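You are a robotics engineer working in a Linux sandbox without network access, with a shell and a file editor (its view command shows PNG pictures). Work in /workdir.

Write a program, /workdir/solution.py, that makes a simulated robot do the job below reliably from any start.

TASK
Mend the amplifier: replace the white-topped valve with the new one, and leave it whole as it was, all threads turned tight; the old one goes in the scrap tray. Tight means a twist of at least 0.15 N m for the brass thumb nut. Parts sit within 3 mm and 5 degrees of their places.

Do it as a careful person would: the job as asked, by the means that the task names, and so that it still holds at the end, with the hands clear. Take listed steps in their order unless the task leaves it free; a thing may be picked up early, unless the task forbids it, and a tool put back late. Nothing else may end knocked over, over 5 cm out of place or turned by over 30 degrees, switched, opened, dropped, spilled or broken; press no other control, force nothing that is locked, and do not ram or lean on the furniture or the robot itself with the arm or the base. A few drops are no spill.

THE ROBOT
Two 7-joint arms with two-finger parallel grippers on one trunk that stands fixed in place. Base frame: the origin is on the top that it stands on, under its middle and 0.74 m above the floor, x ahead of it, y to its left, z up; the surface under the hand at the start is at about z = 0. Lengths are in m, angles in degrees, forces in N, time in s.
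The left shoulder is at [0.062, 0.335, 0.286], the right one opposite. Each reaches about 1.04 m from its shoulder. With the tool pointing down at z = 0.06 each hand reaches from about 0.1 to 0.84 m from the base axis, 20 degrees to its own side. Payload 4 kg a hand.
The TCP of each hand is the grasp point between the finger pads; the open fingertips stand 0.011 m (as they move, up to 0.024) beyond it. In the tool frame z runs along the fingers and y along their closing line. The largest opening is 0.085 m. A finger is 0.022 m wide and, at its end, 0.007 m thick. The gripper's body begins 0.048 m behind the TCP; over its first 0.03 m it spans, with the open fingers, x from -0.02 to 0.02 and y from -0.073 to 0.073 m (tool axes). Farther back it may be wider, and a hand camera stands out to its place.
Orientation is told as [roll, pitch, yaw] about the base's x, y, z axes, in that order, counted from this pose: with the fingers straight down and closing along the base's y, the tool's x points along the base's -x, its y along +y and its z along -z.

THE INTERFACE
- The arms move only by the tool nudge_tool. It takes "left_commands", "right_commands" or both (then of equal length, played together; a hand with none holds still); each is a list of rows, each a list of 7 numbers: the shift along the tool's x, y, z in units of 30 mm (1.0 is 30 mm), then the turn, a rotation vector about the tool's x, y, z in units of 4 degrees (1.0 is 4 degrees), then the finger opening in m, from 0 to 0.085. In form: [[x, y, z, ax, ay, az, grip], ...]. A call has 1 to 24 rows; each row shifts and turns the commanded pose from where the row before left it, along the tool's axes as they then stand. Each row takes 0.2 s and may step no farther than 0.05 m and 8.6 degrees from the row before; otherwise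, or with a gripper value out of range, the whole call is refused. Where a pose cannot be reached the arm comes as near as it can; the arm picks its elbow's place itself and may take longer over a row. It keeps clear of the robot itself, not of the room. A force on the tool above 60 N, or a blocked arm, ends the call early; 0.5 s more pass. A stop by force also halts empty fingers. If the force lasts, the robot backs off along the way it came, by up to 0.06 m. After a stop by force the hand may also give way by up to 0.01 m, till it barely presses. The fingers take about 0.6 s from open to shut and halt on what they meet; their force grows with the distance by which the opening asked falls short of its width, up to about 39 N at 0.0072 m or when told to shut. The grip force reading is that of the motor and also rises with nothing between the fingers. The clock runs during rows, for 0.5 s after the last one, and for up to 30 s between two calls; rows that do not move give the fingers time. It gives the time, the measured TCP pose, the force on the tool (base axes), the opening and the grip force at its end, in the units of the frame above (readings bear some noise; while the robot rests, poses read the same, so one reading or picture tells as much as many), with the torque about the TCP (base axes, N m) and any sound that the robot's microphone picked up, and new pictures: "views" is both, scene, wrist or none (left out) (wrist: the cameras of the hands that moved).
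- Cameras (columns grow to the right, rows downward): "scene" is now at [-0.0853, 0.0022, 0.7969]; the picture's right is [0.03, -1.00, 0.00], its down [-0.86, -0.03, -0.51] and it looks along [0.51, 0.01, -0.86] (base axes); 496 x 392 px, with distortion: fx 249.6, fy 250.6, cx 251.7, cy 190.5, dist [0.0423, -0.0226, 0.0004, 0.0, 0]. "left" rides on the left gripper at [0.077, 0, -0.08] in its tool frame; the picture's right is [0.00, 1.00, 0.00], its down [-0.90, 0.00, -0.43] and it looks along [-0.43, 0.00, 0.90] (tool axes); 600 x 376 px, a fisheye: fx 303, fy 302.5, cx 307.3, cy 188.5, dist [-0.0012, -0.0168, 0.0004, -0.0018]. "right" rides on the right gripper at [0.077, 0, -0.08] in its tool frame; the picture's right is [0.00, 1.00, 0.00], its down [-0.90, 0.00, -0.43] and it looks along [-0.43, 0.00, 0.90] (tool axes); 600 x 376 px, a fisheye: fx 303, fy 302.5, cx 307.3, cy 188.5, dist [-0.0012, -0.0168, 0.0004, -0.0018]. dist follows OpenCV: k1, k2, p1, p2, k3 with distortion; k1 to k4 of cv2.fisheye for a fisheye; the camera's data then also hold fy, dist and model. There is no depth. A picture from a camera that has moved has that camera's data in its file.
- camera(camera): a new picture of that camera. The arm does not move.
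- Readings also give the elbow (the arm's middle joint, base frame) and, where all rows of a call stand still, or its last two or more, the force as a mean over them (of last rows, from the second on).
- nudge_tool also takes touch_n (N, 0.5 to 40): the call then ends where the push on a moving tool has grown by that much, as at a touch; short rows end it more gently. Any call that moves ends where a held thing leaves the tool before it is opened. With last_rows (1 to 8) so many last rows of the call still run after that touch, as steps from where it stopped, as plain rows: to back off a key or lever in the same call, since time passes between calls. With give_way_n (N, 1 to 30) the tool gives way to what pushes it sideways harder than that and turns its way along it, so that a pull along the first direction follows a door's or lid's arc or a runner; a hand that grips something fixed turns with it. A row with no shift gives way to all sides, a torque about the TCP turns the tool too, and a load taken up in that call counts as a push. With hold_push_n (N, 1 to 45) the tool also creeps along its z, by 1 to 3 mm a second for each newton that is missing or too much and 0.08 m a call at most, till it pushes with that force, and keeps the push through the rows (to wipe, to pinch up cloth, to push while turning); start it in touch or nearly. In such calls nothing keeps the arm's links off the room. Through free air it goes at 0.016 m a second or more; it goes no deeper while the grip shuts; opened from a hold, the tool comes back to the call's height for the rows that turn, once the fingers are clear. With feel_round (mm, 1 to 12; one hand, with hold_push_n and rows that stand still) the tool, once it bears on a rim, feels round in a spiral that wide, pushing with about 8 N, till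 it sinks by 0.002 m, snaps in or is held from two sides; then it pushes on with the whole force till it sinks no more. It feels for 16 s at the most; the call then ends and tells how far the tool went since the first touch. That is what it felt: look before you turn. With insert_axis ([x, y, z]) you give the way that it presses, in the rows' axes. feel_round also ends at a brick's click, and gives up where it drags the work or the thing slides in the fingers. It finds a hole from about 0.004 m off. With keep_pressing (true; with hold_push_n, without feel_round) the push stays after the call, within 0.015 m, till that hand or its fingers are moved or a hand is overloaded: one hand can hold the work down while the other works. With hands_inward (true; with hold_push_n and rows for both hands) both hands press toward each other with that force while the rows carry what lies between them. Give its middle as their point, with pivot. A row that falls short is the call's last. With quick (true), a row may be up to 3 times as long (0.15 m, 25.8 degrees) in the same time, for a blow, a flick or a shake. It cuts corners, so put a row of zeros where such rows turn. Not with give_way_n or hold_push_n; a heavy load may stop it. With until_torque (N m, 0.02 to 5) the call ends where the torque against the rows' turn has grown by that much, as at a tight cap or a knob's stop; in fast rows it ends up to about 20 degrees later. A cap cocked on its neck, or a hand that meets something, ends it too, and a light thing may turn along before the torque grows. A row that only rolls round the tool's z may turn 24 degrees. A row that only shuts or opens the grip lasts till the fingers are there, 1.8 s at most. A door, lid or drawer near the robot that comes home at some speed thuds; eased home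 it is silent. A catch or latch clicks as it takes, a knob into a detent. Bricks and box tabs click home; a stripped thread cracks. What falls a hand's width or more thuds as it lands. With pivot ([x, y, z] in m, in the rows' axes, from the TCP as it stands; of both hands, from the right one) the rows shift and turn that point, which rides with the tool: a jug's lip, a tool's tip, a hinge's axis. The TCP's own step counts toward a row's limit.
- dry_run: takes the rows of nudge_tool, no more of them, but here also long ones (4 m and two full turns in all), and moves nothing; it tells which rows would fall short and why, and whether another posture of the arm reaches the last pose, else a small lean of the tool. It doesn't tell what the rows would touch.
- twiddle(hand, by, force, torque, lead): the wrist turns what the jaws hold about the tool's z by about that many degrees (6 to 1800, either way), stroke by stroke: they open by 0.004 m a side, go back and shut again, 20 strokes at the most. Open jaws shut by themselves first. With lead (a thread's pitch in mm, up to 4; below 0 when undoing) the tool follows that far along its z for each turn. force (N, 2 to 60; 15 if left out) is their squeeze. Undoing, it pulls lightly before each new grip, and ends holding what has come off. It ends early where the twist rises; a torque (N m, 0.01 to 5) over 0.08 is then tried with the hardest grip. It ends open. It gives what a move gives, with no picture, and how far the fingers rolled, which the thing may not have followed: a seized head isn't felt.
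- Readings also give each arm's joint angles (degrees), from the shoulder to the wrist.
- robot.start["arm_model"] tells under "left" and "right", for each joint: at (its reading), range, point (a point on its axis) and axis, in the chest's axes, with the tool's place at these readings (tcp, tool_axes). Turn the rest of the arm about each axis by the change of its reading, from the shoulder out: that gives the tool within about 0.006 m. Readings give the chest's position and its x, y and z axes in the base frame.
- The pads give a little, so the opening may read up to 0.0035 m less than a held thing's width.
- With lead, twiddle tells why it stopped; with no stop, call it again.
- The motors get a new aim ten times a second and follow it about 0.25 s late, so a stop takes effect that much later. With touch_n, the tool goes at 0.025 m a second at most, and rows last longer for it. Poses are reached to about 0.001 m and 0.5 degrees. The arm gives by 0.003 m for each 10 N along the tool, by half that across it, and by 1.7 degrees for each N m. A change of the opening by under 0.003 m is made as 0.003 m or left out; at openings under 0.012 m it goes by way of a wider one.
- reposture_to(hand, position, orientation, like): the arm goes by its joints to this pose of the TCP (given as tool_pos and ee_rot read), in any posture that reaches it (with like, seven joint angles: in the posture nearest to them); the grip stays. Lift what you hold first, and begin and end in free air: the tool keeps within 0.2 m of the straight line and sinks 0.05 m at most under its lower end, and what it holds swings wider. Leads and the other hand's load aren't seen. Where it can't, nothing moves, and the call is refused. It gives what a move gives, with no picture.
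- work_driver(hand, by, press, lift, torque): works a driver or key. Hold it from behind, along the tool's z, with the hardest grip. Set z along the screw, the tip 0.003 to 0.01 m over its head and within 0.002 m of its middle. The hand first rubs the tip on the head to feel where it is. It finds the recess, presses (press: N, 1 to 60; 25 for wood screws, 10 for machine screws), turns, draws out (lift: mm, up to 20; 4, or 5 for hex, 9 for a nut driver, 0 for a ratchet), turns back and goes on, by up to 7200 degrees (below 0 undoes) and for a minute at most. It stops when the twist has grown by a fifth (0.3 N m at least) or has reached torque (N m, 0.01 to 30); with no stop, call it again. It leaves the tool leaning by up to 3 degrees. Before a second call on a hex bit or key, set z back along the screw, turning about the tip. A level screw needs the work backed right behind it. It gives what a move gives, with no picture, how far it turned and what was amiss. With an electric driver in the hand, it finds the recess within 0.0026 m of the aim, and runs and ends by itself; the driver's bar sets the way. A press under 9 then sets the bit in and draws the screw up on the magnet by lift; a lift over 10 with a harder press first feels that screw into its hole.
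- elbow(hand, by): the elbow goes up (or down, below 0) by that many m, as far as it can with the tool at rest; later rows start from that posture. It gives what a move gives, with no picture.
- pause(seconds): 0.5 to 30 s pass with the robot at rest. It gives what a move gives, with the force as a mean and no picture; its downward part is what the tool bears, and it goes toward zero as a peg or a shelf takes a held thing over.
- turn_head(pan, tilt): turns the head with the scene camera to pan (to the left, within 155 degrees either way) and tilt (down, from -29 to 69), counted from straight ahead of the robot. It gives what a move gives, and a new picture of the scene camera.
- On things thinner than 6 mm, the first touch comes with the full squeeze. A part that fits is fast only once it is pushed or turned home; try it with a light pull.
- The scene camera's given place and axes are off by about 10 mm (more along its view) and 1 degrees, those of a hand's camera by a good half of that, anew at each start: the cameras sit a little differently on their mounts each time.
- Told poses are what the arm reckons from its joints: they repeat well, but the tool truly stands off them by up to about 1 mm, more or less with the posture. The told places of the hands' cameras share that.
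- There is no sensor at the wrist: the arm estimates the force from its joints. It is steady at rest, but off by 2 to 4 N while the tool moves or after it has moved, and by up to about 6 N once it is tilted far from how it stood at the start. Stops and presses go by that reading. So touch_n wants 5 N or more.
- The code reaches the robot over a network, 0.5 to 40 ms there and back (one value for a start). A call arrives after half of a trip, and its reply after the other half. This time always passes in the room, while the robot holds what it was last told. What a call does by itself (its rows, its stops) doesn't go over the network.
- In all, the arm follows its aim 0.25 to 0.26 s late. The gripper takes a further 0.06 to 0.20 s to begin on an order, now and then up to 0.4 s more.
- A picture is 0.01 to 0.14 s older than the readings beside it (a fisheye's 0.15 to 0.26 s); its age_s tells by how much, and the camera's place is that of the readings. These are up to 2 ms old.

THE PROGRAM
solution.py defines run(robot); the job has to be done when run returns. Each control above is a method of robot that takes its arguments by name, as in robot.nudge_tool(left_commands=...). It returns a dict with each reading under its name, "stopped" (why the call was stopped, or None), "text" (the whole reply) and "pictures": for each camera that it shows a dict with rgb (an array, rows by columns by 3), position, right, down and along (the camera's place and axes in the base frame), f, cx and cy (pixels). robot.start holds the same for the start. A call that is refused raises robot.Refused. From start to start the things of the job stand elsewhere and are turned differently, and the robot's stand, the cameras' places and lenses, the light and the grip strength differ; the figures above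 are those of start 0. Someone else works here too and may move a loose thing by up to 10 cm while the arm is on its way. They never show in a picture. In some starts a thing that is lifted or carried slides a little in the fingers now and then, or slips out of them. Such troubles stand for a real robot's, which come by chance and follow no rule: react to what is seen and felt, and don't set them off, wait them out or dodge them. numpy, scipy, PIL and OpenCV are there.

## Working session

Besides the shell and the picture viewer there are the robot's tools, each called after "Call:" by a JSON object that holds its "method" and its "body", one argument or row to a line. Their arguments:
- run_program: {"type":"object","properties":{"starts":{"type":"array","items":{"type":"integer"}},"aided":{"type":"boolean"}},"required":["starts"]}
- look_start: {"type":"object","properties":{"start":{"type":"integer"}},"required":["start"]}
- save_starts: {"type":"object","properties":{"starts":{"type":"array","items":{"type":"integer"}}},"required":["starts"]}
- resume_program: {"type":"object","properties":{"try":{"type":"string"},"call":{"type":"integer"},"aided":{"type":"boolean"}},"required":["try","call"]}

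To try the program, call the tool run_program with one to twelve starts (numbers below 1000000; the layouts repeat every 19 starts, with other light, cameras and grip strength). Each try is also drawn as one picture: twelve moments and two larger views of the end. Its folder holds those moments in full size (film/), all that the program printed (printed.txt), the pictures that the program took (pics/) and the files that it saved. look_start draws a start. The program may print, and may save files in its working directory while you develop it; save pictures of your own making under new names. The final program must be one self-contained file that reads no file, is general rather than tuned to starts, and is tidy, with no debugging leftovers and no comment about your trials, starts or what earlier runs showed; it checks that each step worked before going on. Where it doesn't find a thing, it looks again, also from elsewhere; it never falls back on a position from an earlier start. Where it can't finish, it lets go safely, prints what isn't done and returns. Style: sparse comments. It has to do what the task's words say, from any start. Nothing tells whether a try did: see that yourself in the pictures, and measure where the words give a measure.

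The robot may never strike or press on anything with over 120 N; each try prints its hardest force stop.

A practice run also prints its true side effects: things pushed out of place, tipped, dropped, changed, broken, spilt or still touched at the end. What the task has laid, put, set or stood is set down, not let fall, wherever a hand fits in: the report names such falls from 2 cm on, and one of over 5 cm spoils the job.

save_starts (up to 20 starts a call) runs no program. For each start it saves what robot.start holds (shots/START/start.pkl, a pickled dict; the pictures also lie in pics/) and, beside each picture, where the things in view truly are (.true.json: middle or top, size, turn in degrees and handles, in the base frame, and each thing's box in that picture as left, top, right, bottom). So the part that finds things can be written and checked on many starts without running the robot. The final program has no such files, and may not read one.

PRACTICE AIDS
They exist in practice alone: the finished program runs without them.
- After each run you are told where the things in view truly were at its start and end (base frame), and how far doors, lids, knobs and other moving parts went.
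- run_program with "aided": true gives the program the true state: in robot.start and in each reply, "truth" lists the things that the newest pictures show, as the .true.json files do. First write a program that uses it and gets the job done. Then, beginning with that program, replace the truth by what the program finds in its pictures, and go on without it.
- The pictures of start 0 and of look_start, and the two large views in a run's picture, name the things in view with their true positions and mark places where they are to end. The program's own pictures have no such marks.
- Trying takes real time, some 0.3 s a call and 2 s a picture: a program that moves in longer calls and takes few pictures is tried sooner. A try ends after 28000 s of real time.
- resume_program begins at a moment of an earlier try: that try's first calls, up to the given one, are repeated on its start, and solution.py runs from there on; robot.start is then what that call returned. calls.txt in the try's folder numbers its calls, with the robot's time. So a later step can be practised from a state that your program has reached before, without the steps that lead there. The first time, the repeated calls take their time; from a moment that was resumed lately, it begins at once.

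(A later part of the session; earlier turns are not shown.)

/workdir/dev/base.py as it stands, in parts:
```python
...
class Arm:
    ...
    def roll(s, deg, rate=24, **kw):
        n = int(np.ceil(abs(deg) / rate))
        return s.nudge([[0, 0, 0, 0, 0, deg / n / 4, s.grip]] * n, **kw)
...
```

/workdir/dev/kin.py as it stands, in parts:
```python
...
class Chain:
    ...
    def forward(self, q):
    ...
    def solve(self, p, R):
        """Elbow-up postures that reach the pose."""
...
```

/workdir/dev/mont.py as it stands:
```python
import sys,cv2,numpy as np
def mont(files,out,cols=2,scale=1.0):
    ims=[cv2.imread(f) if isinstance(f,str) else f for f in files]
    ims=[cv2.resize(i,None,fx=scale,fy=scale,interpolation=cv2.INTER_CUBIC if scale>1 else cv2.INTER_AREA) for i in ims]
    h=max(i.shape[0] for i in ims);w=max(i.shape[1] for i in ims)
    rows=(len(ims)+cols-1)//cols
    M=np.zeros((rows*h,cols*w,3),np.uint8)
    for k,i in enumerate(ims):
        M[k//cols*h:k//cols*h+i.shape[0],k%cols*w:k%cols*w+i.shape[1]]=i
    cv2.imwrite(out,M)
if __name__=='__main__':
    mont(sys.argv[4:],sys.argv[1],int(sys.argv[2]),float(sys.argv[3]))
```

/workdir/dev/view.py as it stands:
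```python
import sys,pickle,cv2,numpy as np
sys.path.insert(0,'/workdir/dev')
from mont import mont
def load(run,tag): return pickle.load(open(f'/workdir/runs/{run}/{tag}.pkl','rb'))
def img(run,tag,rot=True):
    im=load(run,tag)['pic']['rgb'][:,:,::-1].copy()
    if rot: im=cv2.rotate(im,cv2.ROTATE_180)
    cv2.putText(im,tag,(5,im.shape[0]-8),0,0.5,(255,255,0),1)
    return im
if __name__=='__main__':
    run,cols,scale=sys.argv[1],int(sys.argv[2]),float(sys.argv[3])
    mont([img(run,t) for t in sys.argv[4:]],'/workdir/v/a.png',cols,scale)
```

View /workdir/v/a.png

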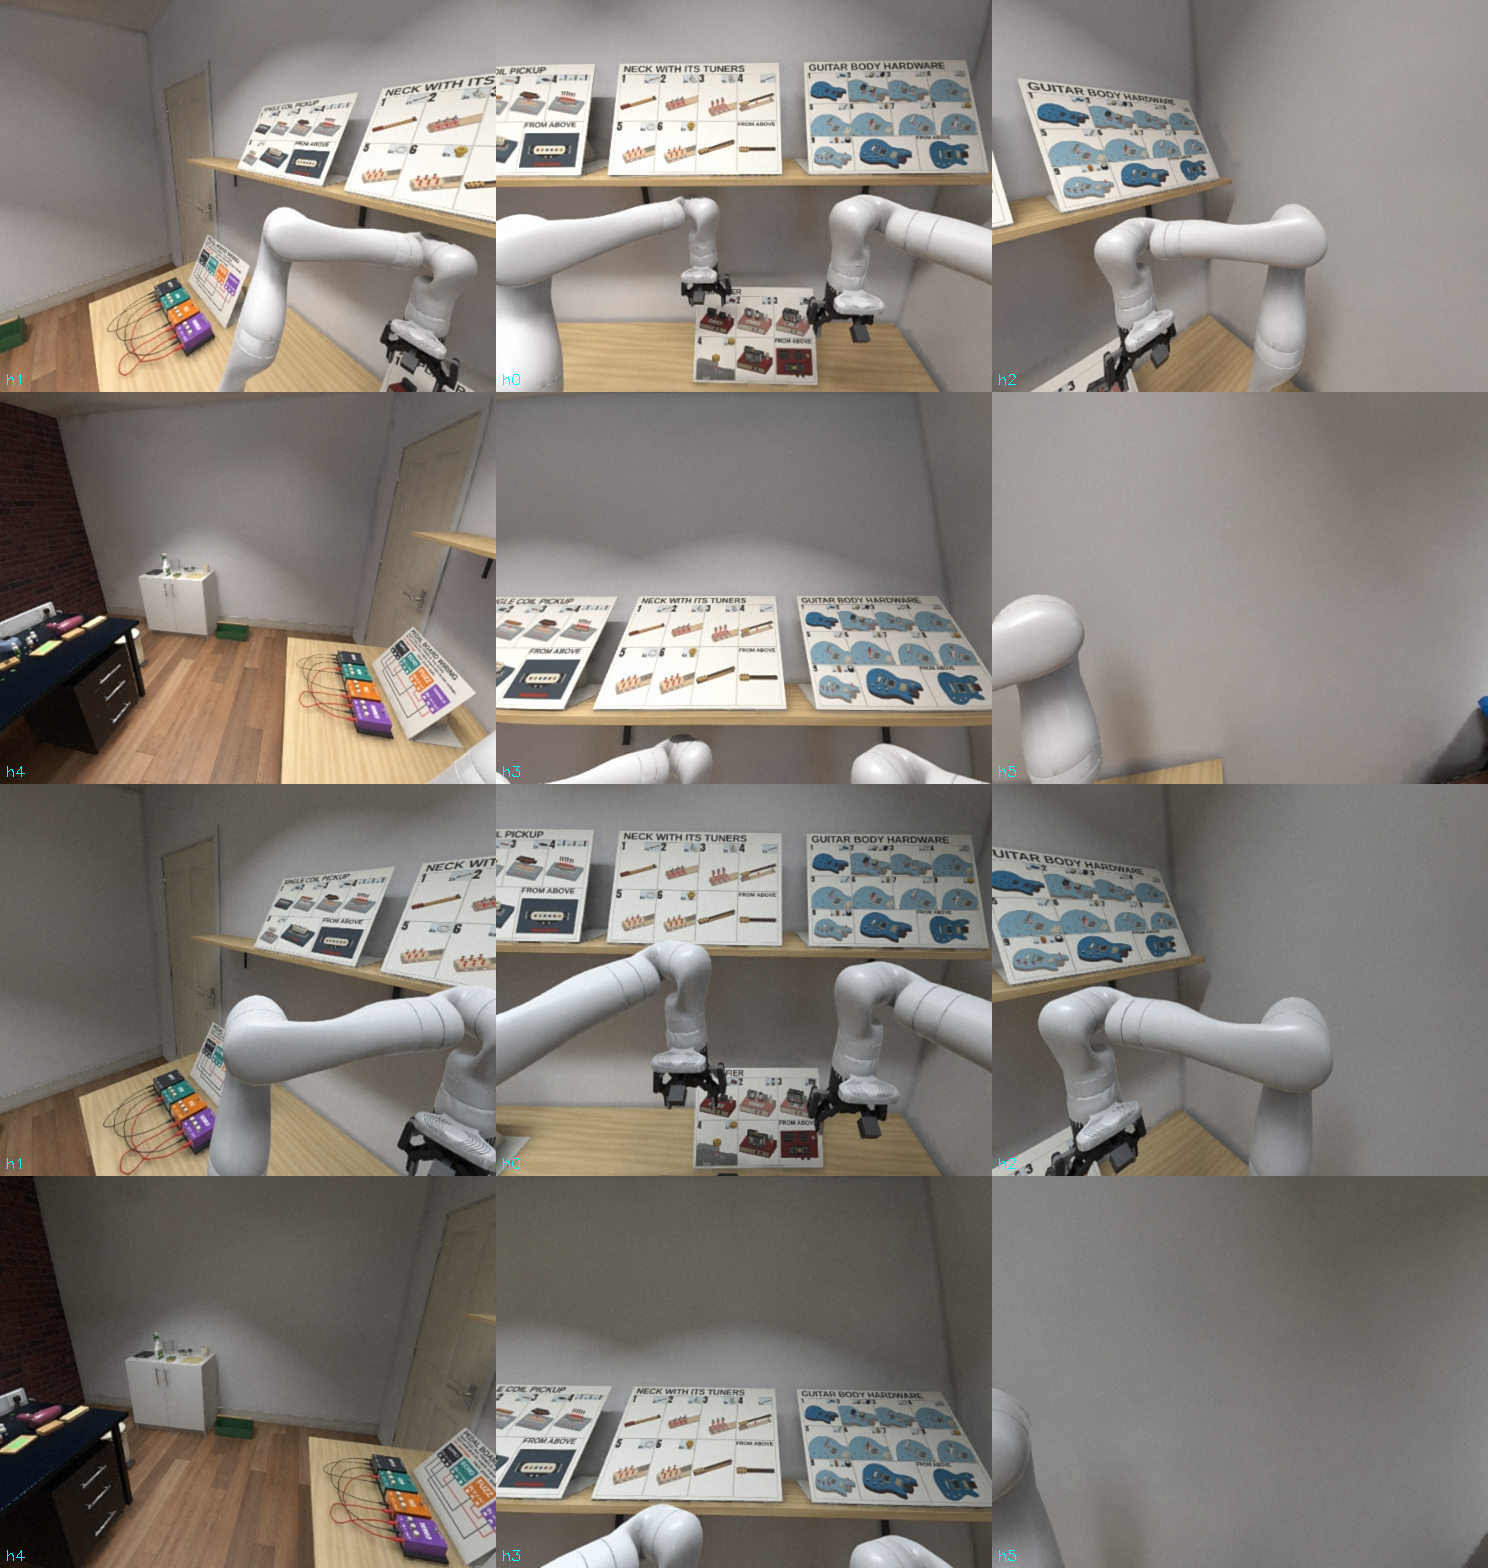

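```bash
cd /workdir; python3 - <<'EOF'
import sys; sys.path.insert(0,'dev')
from view import *
def ray(p,u,v):
    K=np.array([[p['f'],0,p['cx']],[0,p['fy'],p['cy']],[0,0,1]])
    x,y=cv2.undistortPoints(np.array([[[u,v]]],float),K,np.array(p['dist']))[0,0]
    return np.array(p['position']), np.array(p['right'])*x+np.array(p['down'])*y+np.array(p['along'])
out=[]
for r,sx in (('014_start3',0.221),('014_start0',0.321)):
    p=load(r,'h0')['pic']
    im=p['rgb']
    col=im[150:200,290].astype(int)
    for i,c in enumerate(col): print(150+i,c,end='; ')
    print()
    print(p['position'],p['along'])
EOF
python3 - <<'EOF'
import sys,pickle; sys.path.insert(0,'/workdir/dev')
exec(open('/workdir/dev/base.py').read()); exec(open('/workdir/dev/kin.py').read())
st=pickle.load(open('/workdir/shots/3/start.pkl','rb'))
c=Chain(st['arm_model']['left'],np.array(st['chest position']),st['chest axes'])
p,R,pts,ax=c.forward(np.array([-4.3,8,-18.9,89.4,6.6,86.5,84.6]))
print(p); print(pts.round(3)); print(c.limit)
EOF
```

```text
150 [147 141 138]; 151 [146 139 137]; 152 [141 135 131]; 153 [140 134 130]; 154 [138 133 129]; 155 [134 129 125]; 156 [131 125 121]; 157 [132 123 114]; 158 [133 118 102]; 159 [135 116  92]; 160 [137 117  87]; 161 [140 118  85]; 162 [142 118  85]; 163 [154 130  97]; 164 [151 125  91]; 165 [157 133  97]; 166 [158 134  97]; 167 [159 133  96]; 168 [161 134  97]; 169 [168 142 104]; 170 [174 148 108]; 171 [175 149 109]; 172 [177 149 109]; 173 [182 154 113]; 174 [183 154 113]; 175 [191 162 121]; 176 [199 170 128]; 177 [199 168 126]; 178 [200 170 128]; 179 [187 159 117]; 180 [175 147 107]; 181 [176 148 108]; 182 [173 144 106]; 183 [171 143 106]; 184 [167 143 109]; 185 [133 114  90]; 186 [106  92  78]; 187 [103  93  85]; 188 [102  94  89]; 189 [105  96  92]; 190 [104  96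  90]; 191 [104  96  90]; 192 [105  96  90]; 193 [104  97  91]; 194 [102  94  90]; 195 [103  94  90]; 196 [103  94  90]; 197 [103  94  90]; 198 [102  94  90]; 199 [103  94  91]; 
[-5.270e-02 -1.000e-04  8.625e-01] [ 0.9401 -0.0016 -0.341 ]
150 [106  93  71]; 151 [108  93  70]; 152 [114 100  76]; 153 [118 104  79]; 154 [125 109  83]; 155 [121 103  77]; 156 [124 109  81]; 157 [129 114  85]; 158 [133 118  88]; 159 [141 125  94]; 160 [134 119  87]; 161 [141 126  93]; 162 [146 129  96]; 163 [153 135 102]; 164 [156 139 106]; 165 [152 133 100]; 166 [146 126  95]; 167 [138 118  86]; 168 [137 120  87]; 169 [136 119  87]; 170 [132 116  86]; 171 [131 114  86]; 172 [108  94  71]; 173 [85 74 59]; 174 [80 73 62]; 175 [77 71 64]; 176 [78 72 66]; 177 [82 76 69]; 178 [81 76 68]; 179 [82 76 69]; 180 [83 76 68]; 181 [83 75 69]; 182 [83 74 68]; 183 [82 76 67]; 184 [83 77 69]; 185 [85 78 71]; 186 [84 77 69]; 187 [81 75 69]; 188 [82 77 70]; 189 [83 75 68]; 190 [83 74 67]; 191 [83 77 70]; 192 [86 78 73]; 193 [85 79 72]; 194 [84 78 70]; 195 [83 78 71]; 196 [83 77 70]; 197 [83 78 69]; 198 [86 81 74]; 199 [85 80 72]; 
[-5.270e-02  1.000e-04  8.624e-01] [ 9.398e-01  2.000e-04 -3.417e-01]
[0.40344917 0.27972514 0.35676532]
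[[0.06  0.33  0.158]
 [0.06  0.335 0.286]
 [0.088 0.344 0.494]
 [0.116 0.34  0.703]
 [0.314 0.281 0.678]
 [0.416 0.254 0.665]
 [0.409 0.268 0.498]]
[[-175.  175.]
 [-126.  126.]
 [-175.  175.]
 [   2.  145.]
 [-175.  175.]
 [-117.  117.]
 [-175.  175.]]
```

```bash
cd /workdir; python3 - <<'EOF'
import sys; sys.path.insert(0,'dev')
from view import *
def ray(p,u,v):
    K=np.array([[p['f'],0,p['cx']],[0,p['fy'],p['cy']],[0,0,1]])
    x,y=cv2.undistortPoints(np.array([[[u,v]]],float),K,np.array(p['dist']))[0,0]
    return np.array(p['position']), np.array(p['right'])*x+np.array(p['down'])*y+np.array(p['along'])
for vs in ((185.2,172.0),(179,165.7)):
    A=[];B=[]
    for (r,sx),v in zip((('014_start3',0.221),('014_start0',0.321)),vs):
        o,d=ray(load(r,'h0')['pic'],290,v)
        k=d[2]/d[0]
        A.append([-k,1]);B.append(o[2]+k*(sx-o[0]))
    print(np.linalg.solve(A,B))
EOF
```

```text
[0.26386204 0.6824416 ]
[0.26727376 0.69860023]
```

```bash
cd /workdir; python3 - <<'EOF'
import sys; sys.path.insert(0,'dev')
from view import *
ims=[img('012_start4',f'right{i}') for i in range(4)]+[img('012_start9',f'left{i}') for i in range(4)]
mont(ims,'v/a.png',2,1.2)
for i in range(4):
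    d=load('012_start4',f'right{i}'); print(d['right_tool_pos'],d['right_ee_rot'],d['right_finger_gap'])
    d=load('012_start9',f'left{i}'); print(d['left_tool_pos'],d['left_ee_rot'],d['left_finger_gap'])
print({k:v for k,v in d['pic'].items() if k!='rgb'})
EOF
```

```text
[0.3206, -0.0098, 0.2198] [0.1, 0.0, -0.1] 0.0853
[0.2209, -0.0102, 0.2212] [-0.2, 0.1, 0.1] 0.0851
[0.3208, -0.0102, 0.2807] [0.1, 0.2, -90.1] 0.0853
[0.2208, -0.0094, 0.2809] [0.0, 0.1, 90.0] 0.0851
[0.321, -0.0098, 0.22] [-0.2, -0.1, -179.9] 0.0853
[0.2203, -0.0099, 0.2203] [0.0, 0.0, -180.0] 0.0851
[0.3208, -0.01, 0.2806] [-0.1, 0.0, 90.3] 0.0853
[0.2206, -0.0098, 0.2808] [0.1, 0.0, -90.3] 0.0851
{'position': array([0.2215, 0.0677, 0.3613]), 'right': array([ 1.    , -0.0052,  0.0013]), 'down': array([-0.0052, -0.9027,  0.4304]), 'along': array([-0.001 , -0.4304, -0.9027]), 'f': 303.0, 'cx': 307.3, 'cy': 188.5, 'fy': 302.5, 'dist': array([-0.0012, -0.0168,  0.0004, -0.0018]), 'model': 'fisheye', 'age_s': 0.226}
```

View /workdir/v/a.png

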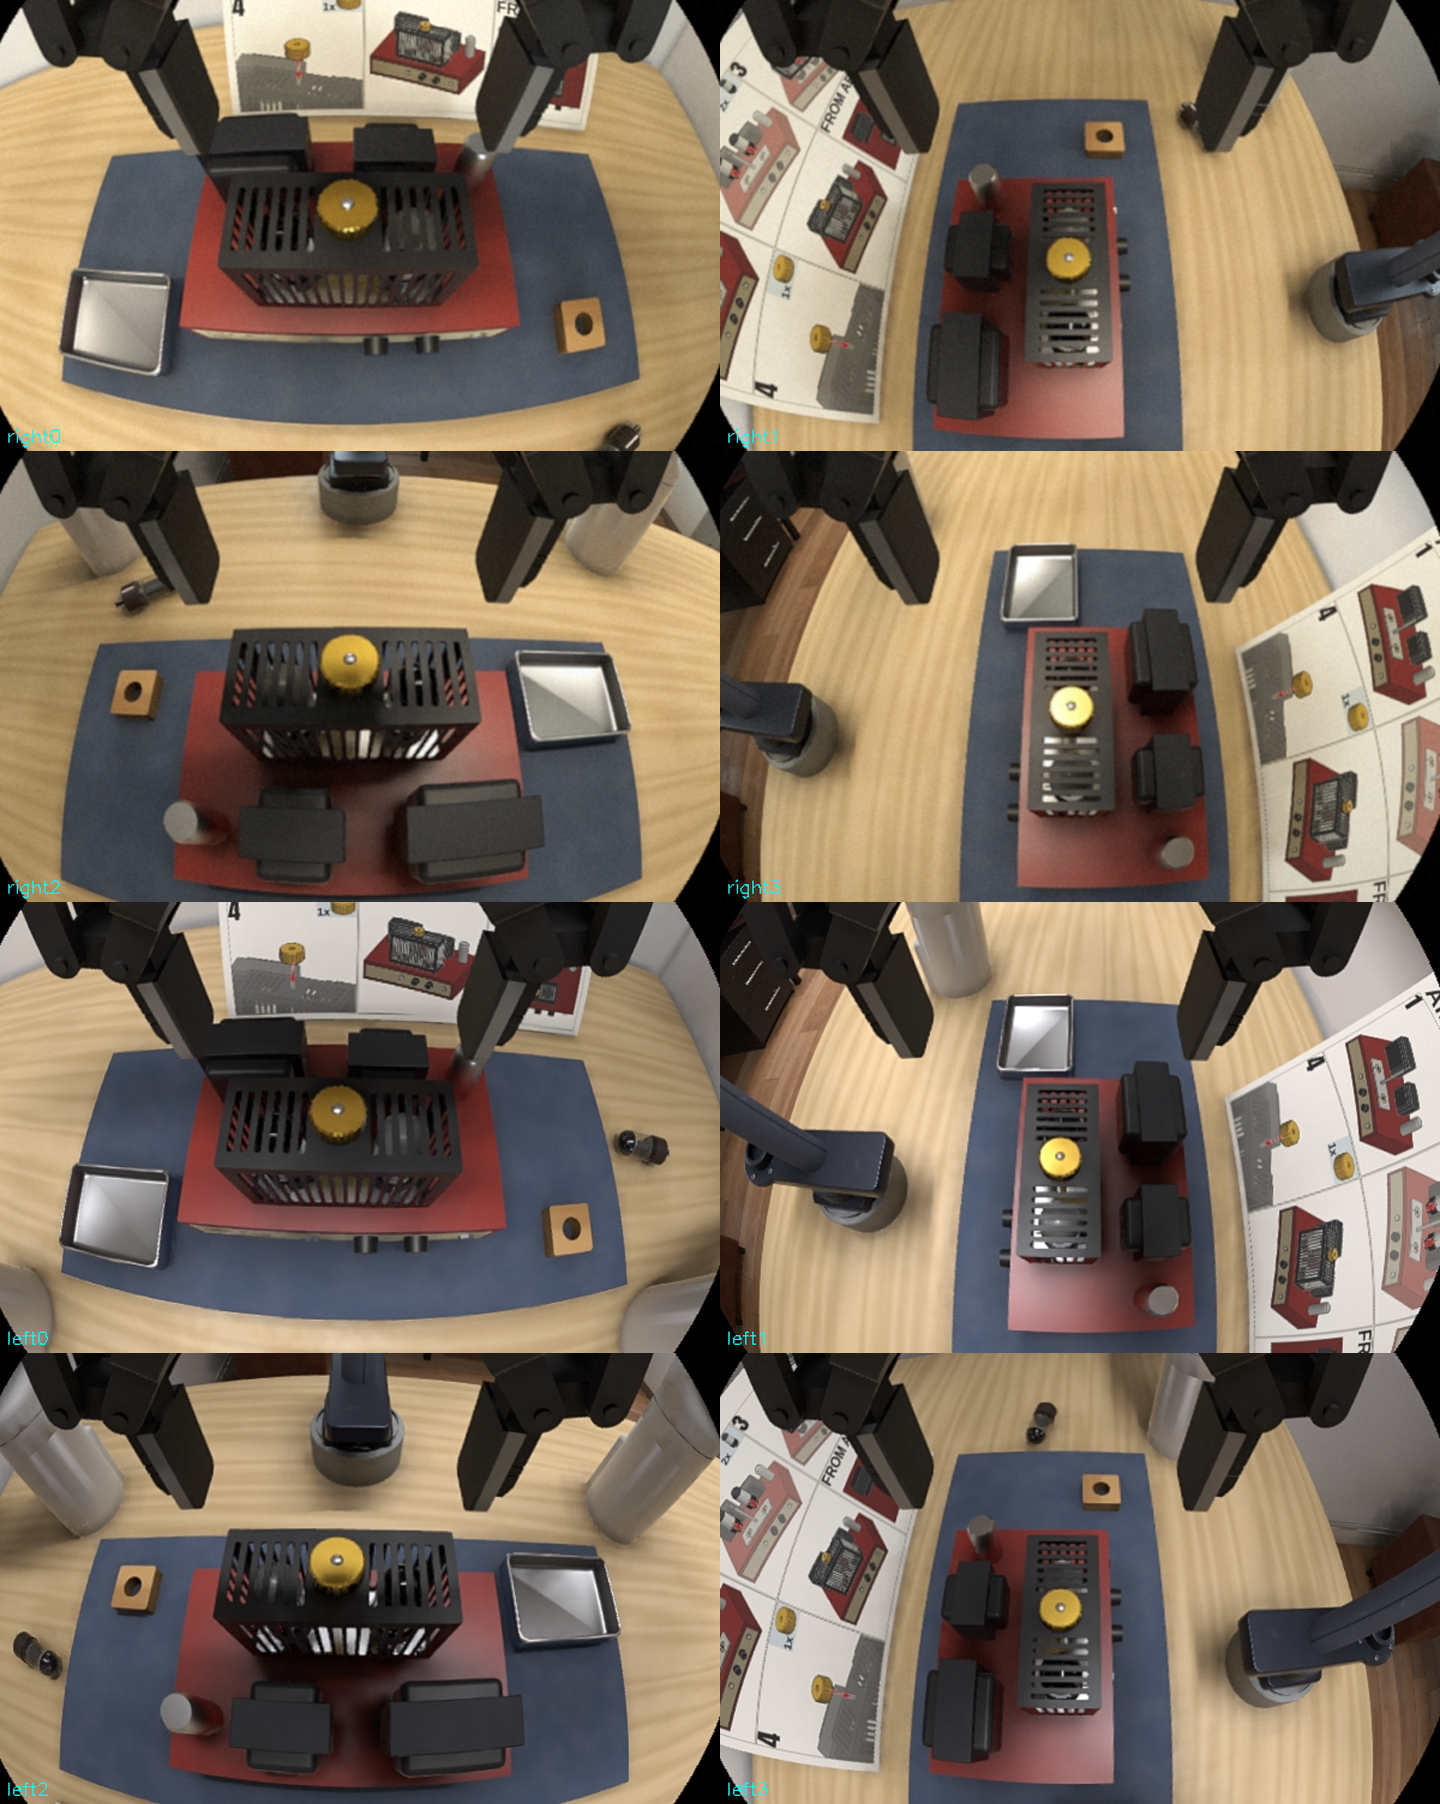

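```bash
cd /workdir; cat > dev/see.py <<'EOF'
import cv2
import numpy as np
from scipy.optimize import least_squares
from scipy.spatial.transform import Rotation as Rot

X, Y, UP = np.eye(3)


def unit(v):
    return v / np.linalg.norm(v, axis=-1, keepdims=True)


def rot(axis, deg):
    return Rot.from_rotvec(np.asarray(axis, float) * np.radians(deg)).as_matrix()


def wrap(deg, period=360.0):
    return (deg + period / 2) % period - period / 2


def sample(image, uv):
    flat = np.ascontiguousarray(uv.reshape(-1, 2), np.float32)
    n = len(flat)
    grid = np.resize(flat, (n // 1000 + 1, 1000, 2))
    out = cv2.remap(image, grid, None, cv2.INTER_LINEAR, borderMode=cv2.BORDER_REPLICATE)
    return out.reshape(-1, *image.shape[2:])[:n].reshape(*uv.shape[:-1], *image.shape[2:])


class View:
    """A picture and its camera; mount is the camera's true offset from its told pose."""

    def __init__(self, picture, mount):
        self.rgb = picture['rgb'].astype(np.float32)
        self.told_R = np.column_stack([picture[k] for k in ('right', 'down', 'along')])
        self.told_t = np.array(picture['position'])
        self.f = np.array([picture['f'], picture.get('fy', picture['f'])])
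        self.c = np.array([picture['cx'], picture['cy']])
        self.dist = np.array(picture['dist'])
        self.fisheye = picture.get('model') == 'fisheye'
        self.mount = mount

    @property
    def t(self):
        return self.told_t + self.told_R @ self.mount[:3]

    @property
    def R(self):
        return self.told_R @ Rot.from_rotvec(self.mount[3:]).as_matrix()

    def project(self, points):
        q = (points - self.t) @ self.R
        r = np.maximum(np.hypot(q[..., 0], q[..., 1]), 1e-9)
        angle = np.arctan2(r, q[..., 2])
        k = self.dist
        if self.fisheye:
            a = np.minimum(angle, 1.4) ** 2
            bent = angle * (1 + a * (k[0] + a * (k[1] + a * (k[2] + a * k[3]))))
        else:
            slope = np.tan(np.minimum(angle, 1.2))
            a = np.minimum(slope, 1.3) ** 2
            bent = slope * (1 + a * (k[0] + a * (k[1] + a * k[4])))
        return q[..., :2] * (bent / r)[..., None] * self.f + self.c

    def inside(self, uv, margin=3):
        h, w = self.rgb.shape[:2]
        return np.all((uv > margin) & (uv < [w - 1 - margin, h - 1 - margin]), axis=-1)
EOF
cat > dev/data.py <<'EOF'
import sys,pickle,json,glob,cv2,numpy as np
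sys.path.insert(0,'/workdir/dev')
from mont import mont
def start(s): return pickle.load(open(f'/workdir/shots/{s}/start.pkl','rb'))
def load(run,tag): return pickle.load(open(f'/workdir/runs/{run}/{tag}.pkl','rb'))
def truth(s):
    out={}
    for f in sorted(glob.glob(f'/workdir/shots/{s}/**/*.true.json',recursive=True)):
        d=json.load(open(f))
        for t in (d if isinstance(d,list) else d.get('things',d)):
            if 'centre' in t:
                n=t['name']
                if n=='valve' and t['centre'][2]<0.05: n='new'
                out[n]=t
    return out
EOF
ls shots/0 shots/0/pics; python3 -c "
import sys; sys.path.insert(0,'dev')
from data import *
for k,v in truth(0).items(): print(k,v)
"
```

```text
shots/0:
pics
start.pkl

shots/0/pics:
000_left.json
000_left.png
000_left.true.json
000_right.json
000_right.png
000_right.true.json
000_scene.json
000_scene.png
000_scene.true.json
black valve cage {'name': 'black valve cage', 'centre': [0.321, -0.01, 0.105], 'size': [0.118, 0.05, 0.08], 'yaw': -90.0, 'tilt': 0, 'foot_top_z': [0.065, 0.145], 'box': [242, 177, 281, 205]}
valve {'name': 'valve', 'centre': [0.321, 0.024, 0.097], 'size': [0.032, 0.032, 0.083], 'yaw': -90.0, 'tilt': 0, 'foot_top_z': [0.055, 0.138], 'box': [247, 184, 255, 200]}
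new {'name': 'valve', 'centre': [0.323, -0.225, 0.025], 'size': [0.032, 0.032, 0.083], 'yaw': 68.0, 'tilt': 92, 'foot_top_z': [0.007, 0.042], 'box': [311, 199, 335, 213]}
brass thumb nut {'name': 'brass thumb nut', 'centre': [0.321, -0.01, 0.152], 'size': [0.025, 0.025, 0.013], 'yaw': -90.0, 'tilt': 0, 'foot_top_z': [0.145, 0.158], 'box': [257, 180, 266, 188]}
white-topped valve {'name': 'white-topped valve', 'centre': [0.321, -0.044, 0.097], 'size': [0.032, 0.032, 0.083], 'yaw': -90.0, 'tilt': 0, 'foot_top_z': [0.055, 0.138], 'box': [267, 185, 277, 201]}
valve amplifier {'name': 'valve amplifier', 'centre': [0.349, -0.01, 0.084], 'size': [0.23, 0.162, 0.15], 'yaw': -90.0, 'tilt': 0, 'foot_top_z': [0.009, 0.159], 'box': [225, 165, 296, 217]}
scrap tray {'name': 'scrap tray', 'centre': [0.285, 0.195, 0.021], 'size': [0.12, 0.085, 0.024], 'yaw': -90.0, 'tilt': 0, 'foot_top_z': [0.009, 0.033], 'box': [181, 198, 220, 224]}
blue parts board {'name': 'blue parts board', 'centre': [0.345, -0.01, 0.013], 'size': [0.56, 0.26, 0.025], 'yaw': -90.0, 'tilt': 0, 'foot_top_z': [0.0, 0.025], 'box': [176, 167, 344, 239]}
amplifier leaflet {'name': 'amplifier leaflet', 'centre': [0.6, -0.034, 0.133], 'size': [0.42, 0.193, 0.265], 'yaw': -88.0, 'tilt': 0, 'foot_top_z': [0.0, 0.265], 'box': [210, 80, 336, 166]}
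```

```bash
cd /workdir; cat > dev/t1.py <<'EOF'
from data import *
from see import *
rows={k:[] for k in ('board','wood','red','nut','tray')}
for s in range(38):
    st=start(s); T=truth(s); S=np.array(T['brass thumb nut']['centre'])*[1,1,0]
    for cam in ('scene','left','right'):
        v=View(st['pictures'][cam],np.zeros(6))
        pts=dict(board=[[0.06,0.18,0.009],[0.06,-0.18,0.009],[0.1,0.22,0.009],[0.1,-0.22,.009],[-0.085,0,0.009]],wood=[[0,0.33,0],[0.1,0.33,0],[0.15,-0.33,0],[-0.14,0.1,0],[0.08,0.36,0]],red=[[0,0.09,0.065],[0,-0.09,0.065],[0.01,-0.1,0.065]])
        for k,p in pts.items():
            uv=v.project(S+np.array(p)); ok=v.inside(uv,10)
            if ok.sum()>=2:
                c=np.median(sample(v.rgb,uv[ok]),0); rows[k].append([c.mean(),np.log(c[0]/c[1]),np.log(c[2]/c[1])])
for k,r in rows.items():
    if r: print(k,len(r),'\n',np.percentile(r,[0,3,10,50,90,97,100],axis=0).T.round(2))
ims=[]
for s in (1,5,9,13,17,22,26,30):
    st=start(s)
    for cam in ('left','scene','right'): ims.append(st['pictures'][cam]['rgb'][:,:,::-1])
mont(ims,'v/a.png',6,0.5)
EOF
python3 dev/t1.py
```

```text
board 114 
 [[ 5.9340e+01  6.4800e+01  6.9020e+01  8.4070e+01  9.9010e+01  1.0382e+02
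   1.1014e+02]
 [-2.1000e-01 -1.7000e-01 -1.4000e-01 -9.0000e-02 -4.0000e-02 -1.0000e-02
   7.0000e-02]
 [ 3.0000e-02  7.0000e-02  1.0000e-01  1.6000e-01  2.0000e-01  2.2000e-01
   2.9000e-01]]
wood 114 
 [[ 1.2732e+02  1.3080e+02  1.4469e+02  1.7411e+02  1.9876e+02  2.0938e+02
   2.1996e+02]
 [ 6.0000e-02  9.0000e-02  1.2000e-01  1.6000e-01  2.0000e-01  2.4000e-01
   2.8000e-01]
 [-4.3000e-01 -3.9000e-01 -3.6000e-01 -3.0000e-01 -2.5000e-01 -2.2000e-01
  -1.9000e-01]]
red 107 
 [[ 3.7610e+01  4.5630e+01  5.8320e+01  7.6970e+01  1.4837e+02  1.6467e+02
   1.9226e+02]
 [ 3.0000e-02  5.0000e-02  1.6000e-01  4.5000e-01  9.5000e-01  1.0100e+00
   1.0900e+00]
 [-4.9000e-01 -2.3000e-01 -1.8000e-01 -8.0000e-02  0.0000e+00  3.0000e-02
   1.3000e-01]]
```

View /workdir/v/a.png

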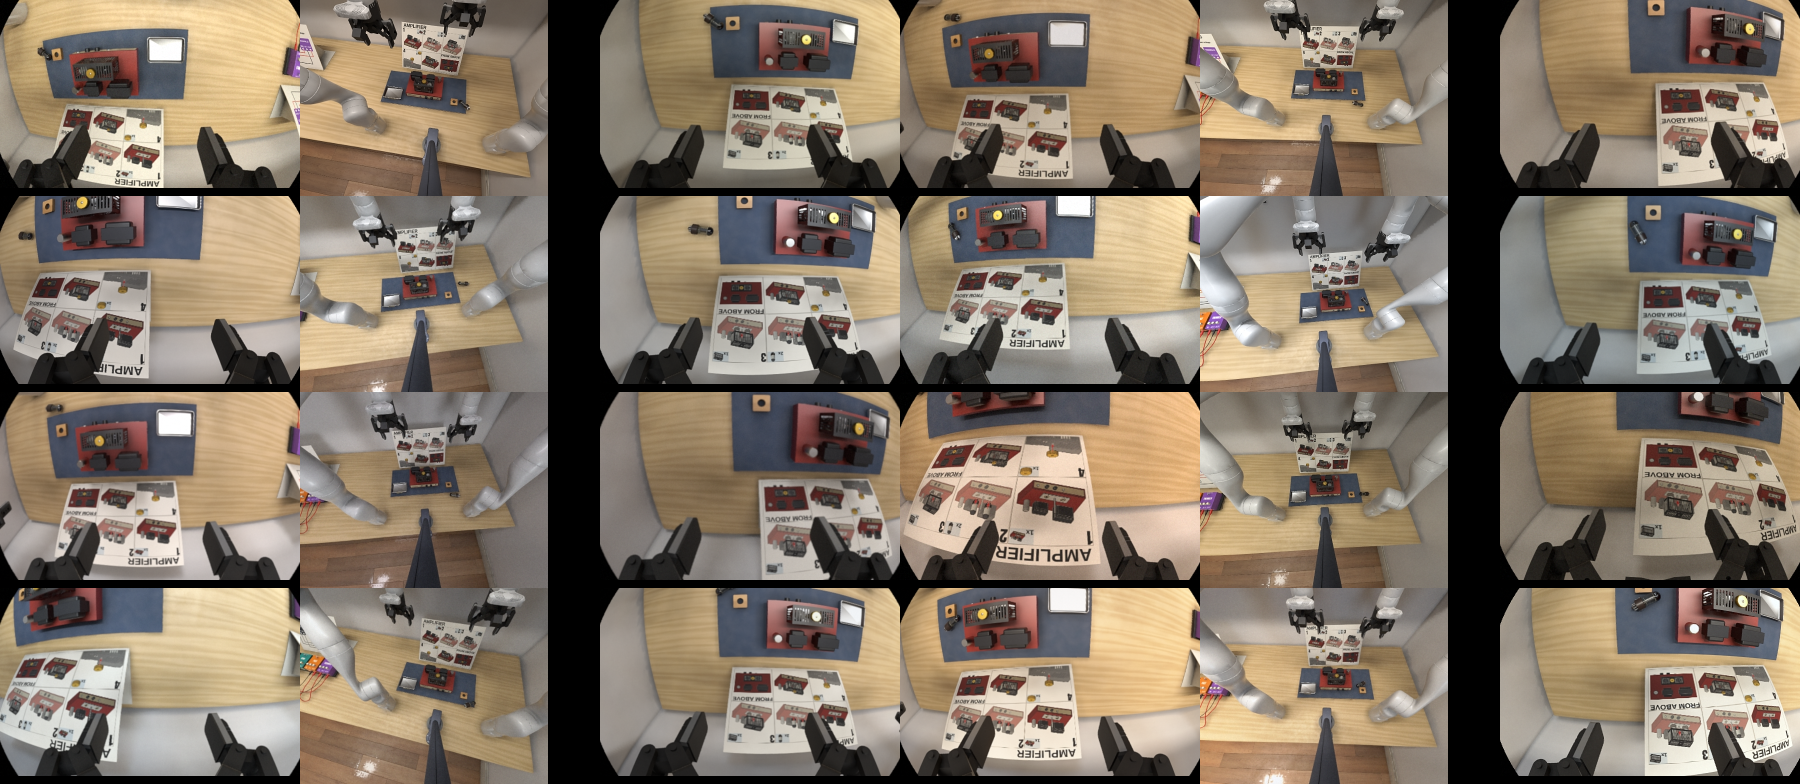

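```bash
cd /workdir; cat >> dev/see.py <<'EOF'

    def colours(self, points):
        uv = self.project(points)
        return sample(self.rgb, uv), self.inside(uv)


def ratio(colours, a, b):
    return np.log((colours[..., a] + 8) / (colours[..., b] + 8))


def blue(colours):
    return ratio(colours, 2, 0)


def red(colours):
    return ratio(colours, 0, 1)


def gold(colours):
    return ratio(colours, 1, 2)


def box(xs, ys, zs):
    return np.array([[x, y, z] for x in xs for y in ys for z in zs])


def turned(*rings):
    a = np.linspace(0, 2 * np.pi, 36, endpoint=False)
    return np.vstack([np.column_stack([r * np.cos(a), r * np.sin(a), np.full_like(a, h)]) for h, r in rings])


class Solid:
    """A convex shape that stands out in the colour channel; accept judges the colours in and outside."""

    def __init__(self, vertices, channel, accept, spacing, least=12):
        self.vertices, self.accept, self.spacing, self.least = vertices, accept, spacing, least
        self.channel = np.array(channel, np.float32)

    def outline(self, eye):
        q = self.vertices - eye
        ahead = unit(q.mean(0))
        side = unit(np.cross(ahead, [0.6, 0.7, 0.01]))
        flat = q @ np.column_stack([side, np.cross(ahead, side)]) / np.maximum(q @ ahead, 1e-3)[:, None]
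        ring = self.vertices[cv2.convexHull(1000 * flat.astype(np.float32), returnPoints=False)[:, 0]]
        steps = np.roll(ring, -1, 0) - ring
        ends = np.cumsum(np.linalg.norm(steps, axis=1))
        s = np.arange(self.spacing / 2, ends[-1], self.spacing)
        i = np.searchsorted(ends, s)
        along = unit(steps[i])
        return ring[i] + steps[i] - along * (ends[i] - s)[:, None], along


class Thing:
    def __init__(self, solids, p, R, free=(0, 1, 5)):
        self.solids, self.p, self.R, self.free = solids, np.array(p, float), R, list(free)

    def at(self, local):
        return self.p + np.asarray(local) @ self.R.T

    @property
    def yaw(self):
        return np.degrees(np.arctan2(self.R[1, 0], self.R[0, 0]))


def edges(view, thing, solid, reach):
    """Outline points of the solid with the picture's edges that lie within reach of them."""
    local, along = solid.outline((view.t - thing.p) @ thing.R)
    uv = view.project(thing.at(local))
    tangent = unit(view.project(thing.at(local + 1e-4 * along)) - uv)
    normal = tangent[:, ::-1] * [1, -1]
    s = np.arange(-reach - 1.5, reach + 1.6, 0.5)
    strip = uv[:, None] + normal[:, None] * s[:, None]
    profile = sum(sample(view.rgb, strip + k * tangent[:, None]) @ solid.channel for k in (-1, 0, 1)) / 3
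    drop = (profile[:, :-4] + profile[:, 1:-3] - profile[:, 3:-1] - profile[:, 4:]) / 2
    rows, best = np.arange(len(uv)), np.argmax(drop[:, 1:-1], 1) + 1
    a, b, c = (drop[rows, best + k] for k in (-1, 0, 1))
    found = uv + normal * (s[best + 2] + 0.25 * (c - a) / np.maximum(2 * b - a - c, 1e-3))[:, None]
    ok = (b > solid.least) & (b >= a) & (b >= c) & view.inside(found)
    ok &= solid.accept(sample(view.rgb, found - 2.5 * normal), sample(view.rgb, found + 2.5 * normal))
    return local[ok], found[ok], normal[ok]


def fit(views, things, reaches=(8, 4, 2.5, 2.5), mount=None):
    """Moves the things, and the camera's mount if given, onto the edges; returns the edge points on each solid."""
    for reach in reaches:
        marks = [(v, t, s, *edges(v, t, s, reach)) for v in views for t in things for s in t.solids]
        before = [(t.p, t.R) for t in things]
        mount_before = None if mount is None else mount.copy()

        def misses(x):
            rest = x
            for t, (p, R) in zip(things, before):
                d = np.zeros(6)
                d[t.free], rest = rest[:len(t.free)] * SCALE[t.free], rest[len(t.free):]
                t.p, t.R = p + d[:3], Rot.from_rotvec(d[3:]).as_matrix() @ R
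            if mount is not None:
                mount[:] = mount_before + rest * SCALE
            gaps = [np.sum((v.project(t.at(local)) - found) * normal, 1) for v, t, _, local, found, normal in marks]
            return np.concatenate(gaps + [0.05 * x])

        count = sum(len(t.free) for t in things) + (0 if mount is None else 6)
        x = least_squares(misses, np.zeros(count), loss='cauchy', f_scale=reach / 5, max_nfev=12).x
        near = iter(np.abs(misses(x)) < 1.0)
    support = dict.fromkeys((s for t in things for s in t.solids), 0)
    for _, _, solid, local, _, _ in marks:
        support[solid] += sum(next(near) for _ in local)
    return support


SCALE = np.array([0.001] * 3 + [0.01] * 3)
BOARD_TOP, CHASSIS_TOP, CAGE_TOP, STUD_TOP = 0.009, 0.065, 0.145, 0.159
BOARD = Solid(box((-0.13, 0.13), (-0.28, 0.28), (0, BOARD_TOP)), (-1, 0, 1),
              lambda inner, outer: (blue(inner) > -0.05) & (blue(outer) < -0.2), 0.012)
CHASSIS = Solid(box((-0.041, 0.109), (-0.115, 0.115), (0.02, CHASSIS_TOP)), (1, -0.3, -0.7),
                lambda inner, outer: (red(inner) > 0.25) & (blue(outer) > 0), 0.006)
NUT = Solid(turned((0, 0.0126), (0.013, 0.0126)), (0.5, 0.5, -1),
            lambda inner, outer: (gold(inner) > 0.3) & (inner[:, 0] > 110), 0.002, 30)
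EOF
cat > dev/t2.py <<'EOF'
from data import *
from see import *
import time
np.set_printoptions(precision=2,suppress=True,linewidth=160)
def draw(v,things,k=2,reach=2.5):
    im=cv2.resize(v.rgb[:,:,::-1].astype(np.uint8),None,fx=k,fy=k,interpolation=cv2.INTER_CUBIC)
    P=lambda uv:(int((uv[0]+0.5)*k),int((uv[1]+0.5)*k))
    for t in things:
        for s in t.solids:
            loc,_=s.outline((v.t-t.p)@t.R)
            for uv in v.project(t.at(loc)): cv2.circle(im,P(uv),1,(255,0,255),-1)
            for uv in edges(v,t,s,reach)[1]: cv2.circle(im,P(uv),1,(0,255,0),-1)
    return im
if __name__=='__main__':
  ims=[]
  for s in (1,3,4,8,9,13):
    S=np.array(truth(s)['brass thumb nut']['centre'])*[1,1,0]
    for side in ('left','right'):
        m=np.zeros(6)
        vs=[View(load(f'012_start{s}',f'{side}{i}')['pic'],m) for i in range(4)]
        board=Thing([BOARD],S+[0.024+0.003,0.003,0],rot(UP,1)); amp=Thing([CHASSIS],S+[0.003,-0.002,0],rot(UP,-1)); nut=Thing([NUT],S+[0.002,0,CAGE_TOP],np.eye(3),(0,1))
        t=time.time()
        fit(vs,[board,amp],(16,8),m)
        sup=fit(vs,[board,amp,nut],(8,4,2.5,2.5),m)
        print(s,side,'mount',m[:3]*1000,np.degrees(m[3:]),'board',(board.p-S)[:2]*1000,round(board.yaw,2),'amp',(amp.p-S)[:2]*1000,round(amp.yaw,2),'nut',(nut.p-S)[:2]*1000,[int(x) for x in sup.values()],round(time.time()-t,2))
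        if s==4 and side=='right': ims+=[draw(v,[board,amp,nut]) for v in vs]
  mont(ims,'/workdir/v/a.png',2,0.8)
EOF
python3 dev/t2.py
```

```text
1 left mount [31.44  3.91  8.88] [-0.53 -7.8  15.98] board [24.45 -7.36] -17.9 amp [0.8  0.54] -17.86 nut [0.5  0.83] [256, 278, 99] 0.37
1 right mount [-19.67   2.04  -0.23] [  0.12   6.01 -12.21] board [24.75  4.33] 13.74 amp [ 0.48 -1.74] 13.87 nut [ 0.15 -1.4 ] [260, 279, 85] 0.4
3 left mount [-8.01 -4.88 -1.98] [-0.28  3.39 -5.37] board [25.48  3.99] 6.64 amp [0.49 0.15] 6.67 nut [0.44 0.12] [255, 307, 99] 0.38
3 right mount [-16.51  -0.19 -10.68] [ -0.     5.85 -12.14] board [23.57  7.66] 13.89 amp [-0.6   1.06] 13.85 nut [-0.68  0.96] [266, 307, 97] 0.4
4 left mount [ 0.57  0.08 10.3 ] [-0.39  0.84 -0.71] board [26.02  0.99] 0.73 amp [0.7  0.11] 0.78 nut [0.68 0.08] [242, 317, 84] 0.41
4 right mount [-4.88 -0.22  6.08] [-0.43  1.38 -2.31] board [25.26  4.5 ] 2.8 amp [0.03 1.72] 2.76 nut [0.05 1.1 ] [246, 323, 85] 0.41
8 left mount [-18.37  -0.28   4.67] [-0.27  4.41 -9.04] board [24.83  5.23] 10.17 amp [0.15 0.51] 10.24 nut [0.24 0.62] [241, 316, 81] 0.36
8 right mount [ 22.33   7.26 -11.81] [-0.49 -3.01  6.83] board [24.99 -4.73] -7.87 amp [ 0.35 -1.36] -7.84 nut [ 0.13 -1.15] [249, 302, 99] 0.38
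9 left mount [-38.26   9.83   3.37] [  0.16  10.85 -23.27] board [22.55 11.33] 24.87 amp [0.16 0.65] 24.9 nut [0.19 0.73] [267, 294, 104] 0.42
9 right mount [ 1.53  1.48 -4.47] [0.11 0.03 1.15] board [24.79 -1.46] -1.08 amp [-0.27 -1.11] -0.97 nut [-0.16 -0.81] [248, 299, 89] 0.4
13 left mount [-3.54  0.06 -0.36] [-0.47  1.02 -3.21] board [24.65  2.61] 3.63 amp [-0.21  1.02] 3.67 nut [-0.12  1.01] [227, 319, 101] 0.41
13 right mount [ 5.41 -1.92  0.53] [-0.17 -1.02  1.98] board [23.74 -2.5 ] -2.64 amp [-1.05 -1.35] -2.56 nut [-0.82 -1.52] [233, 283, 67] 0.38
```

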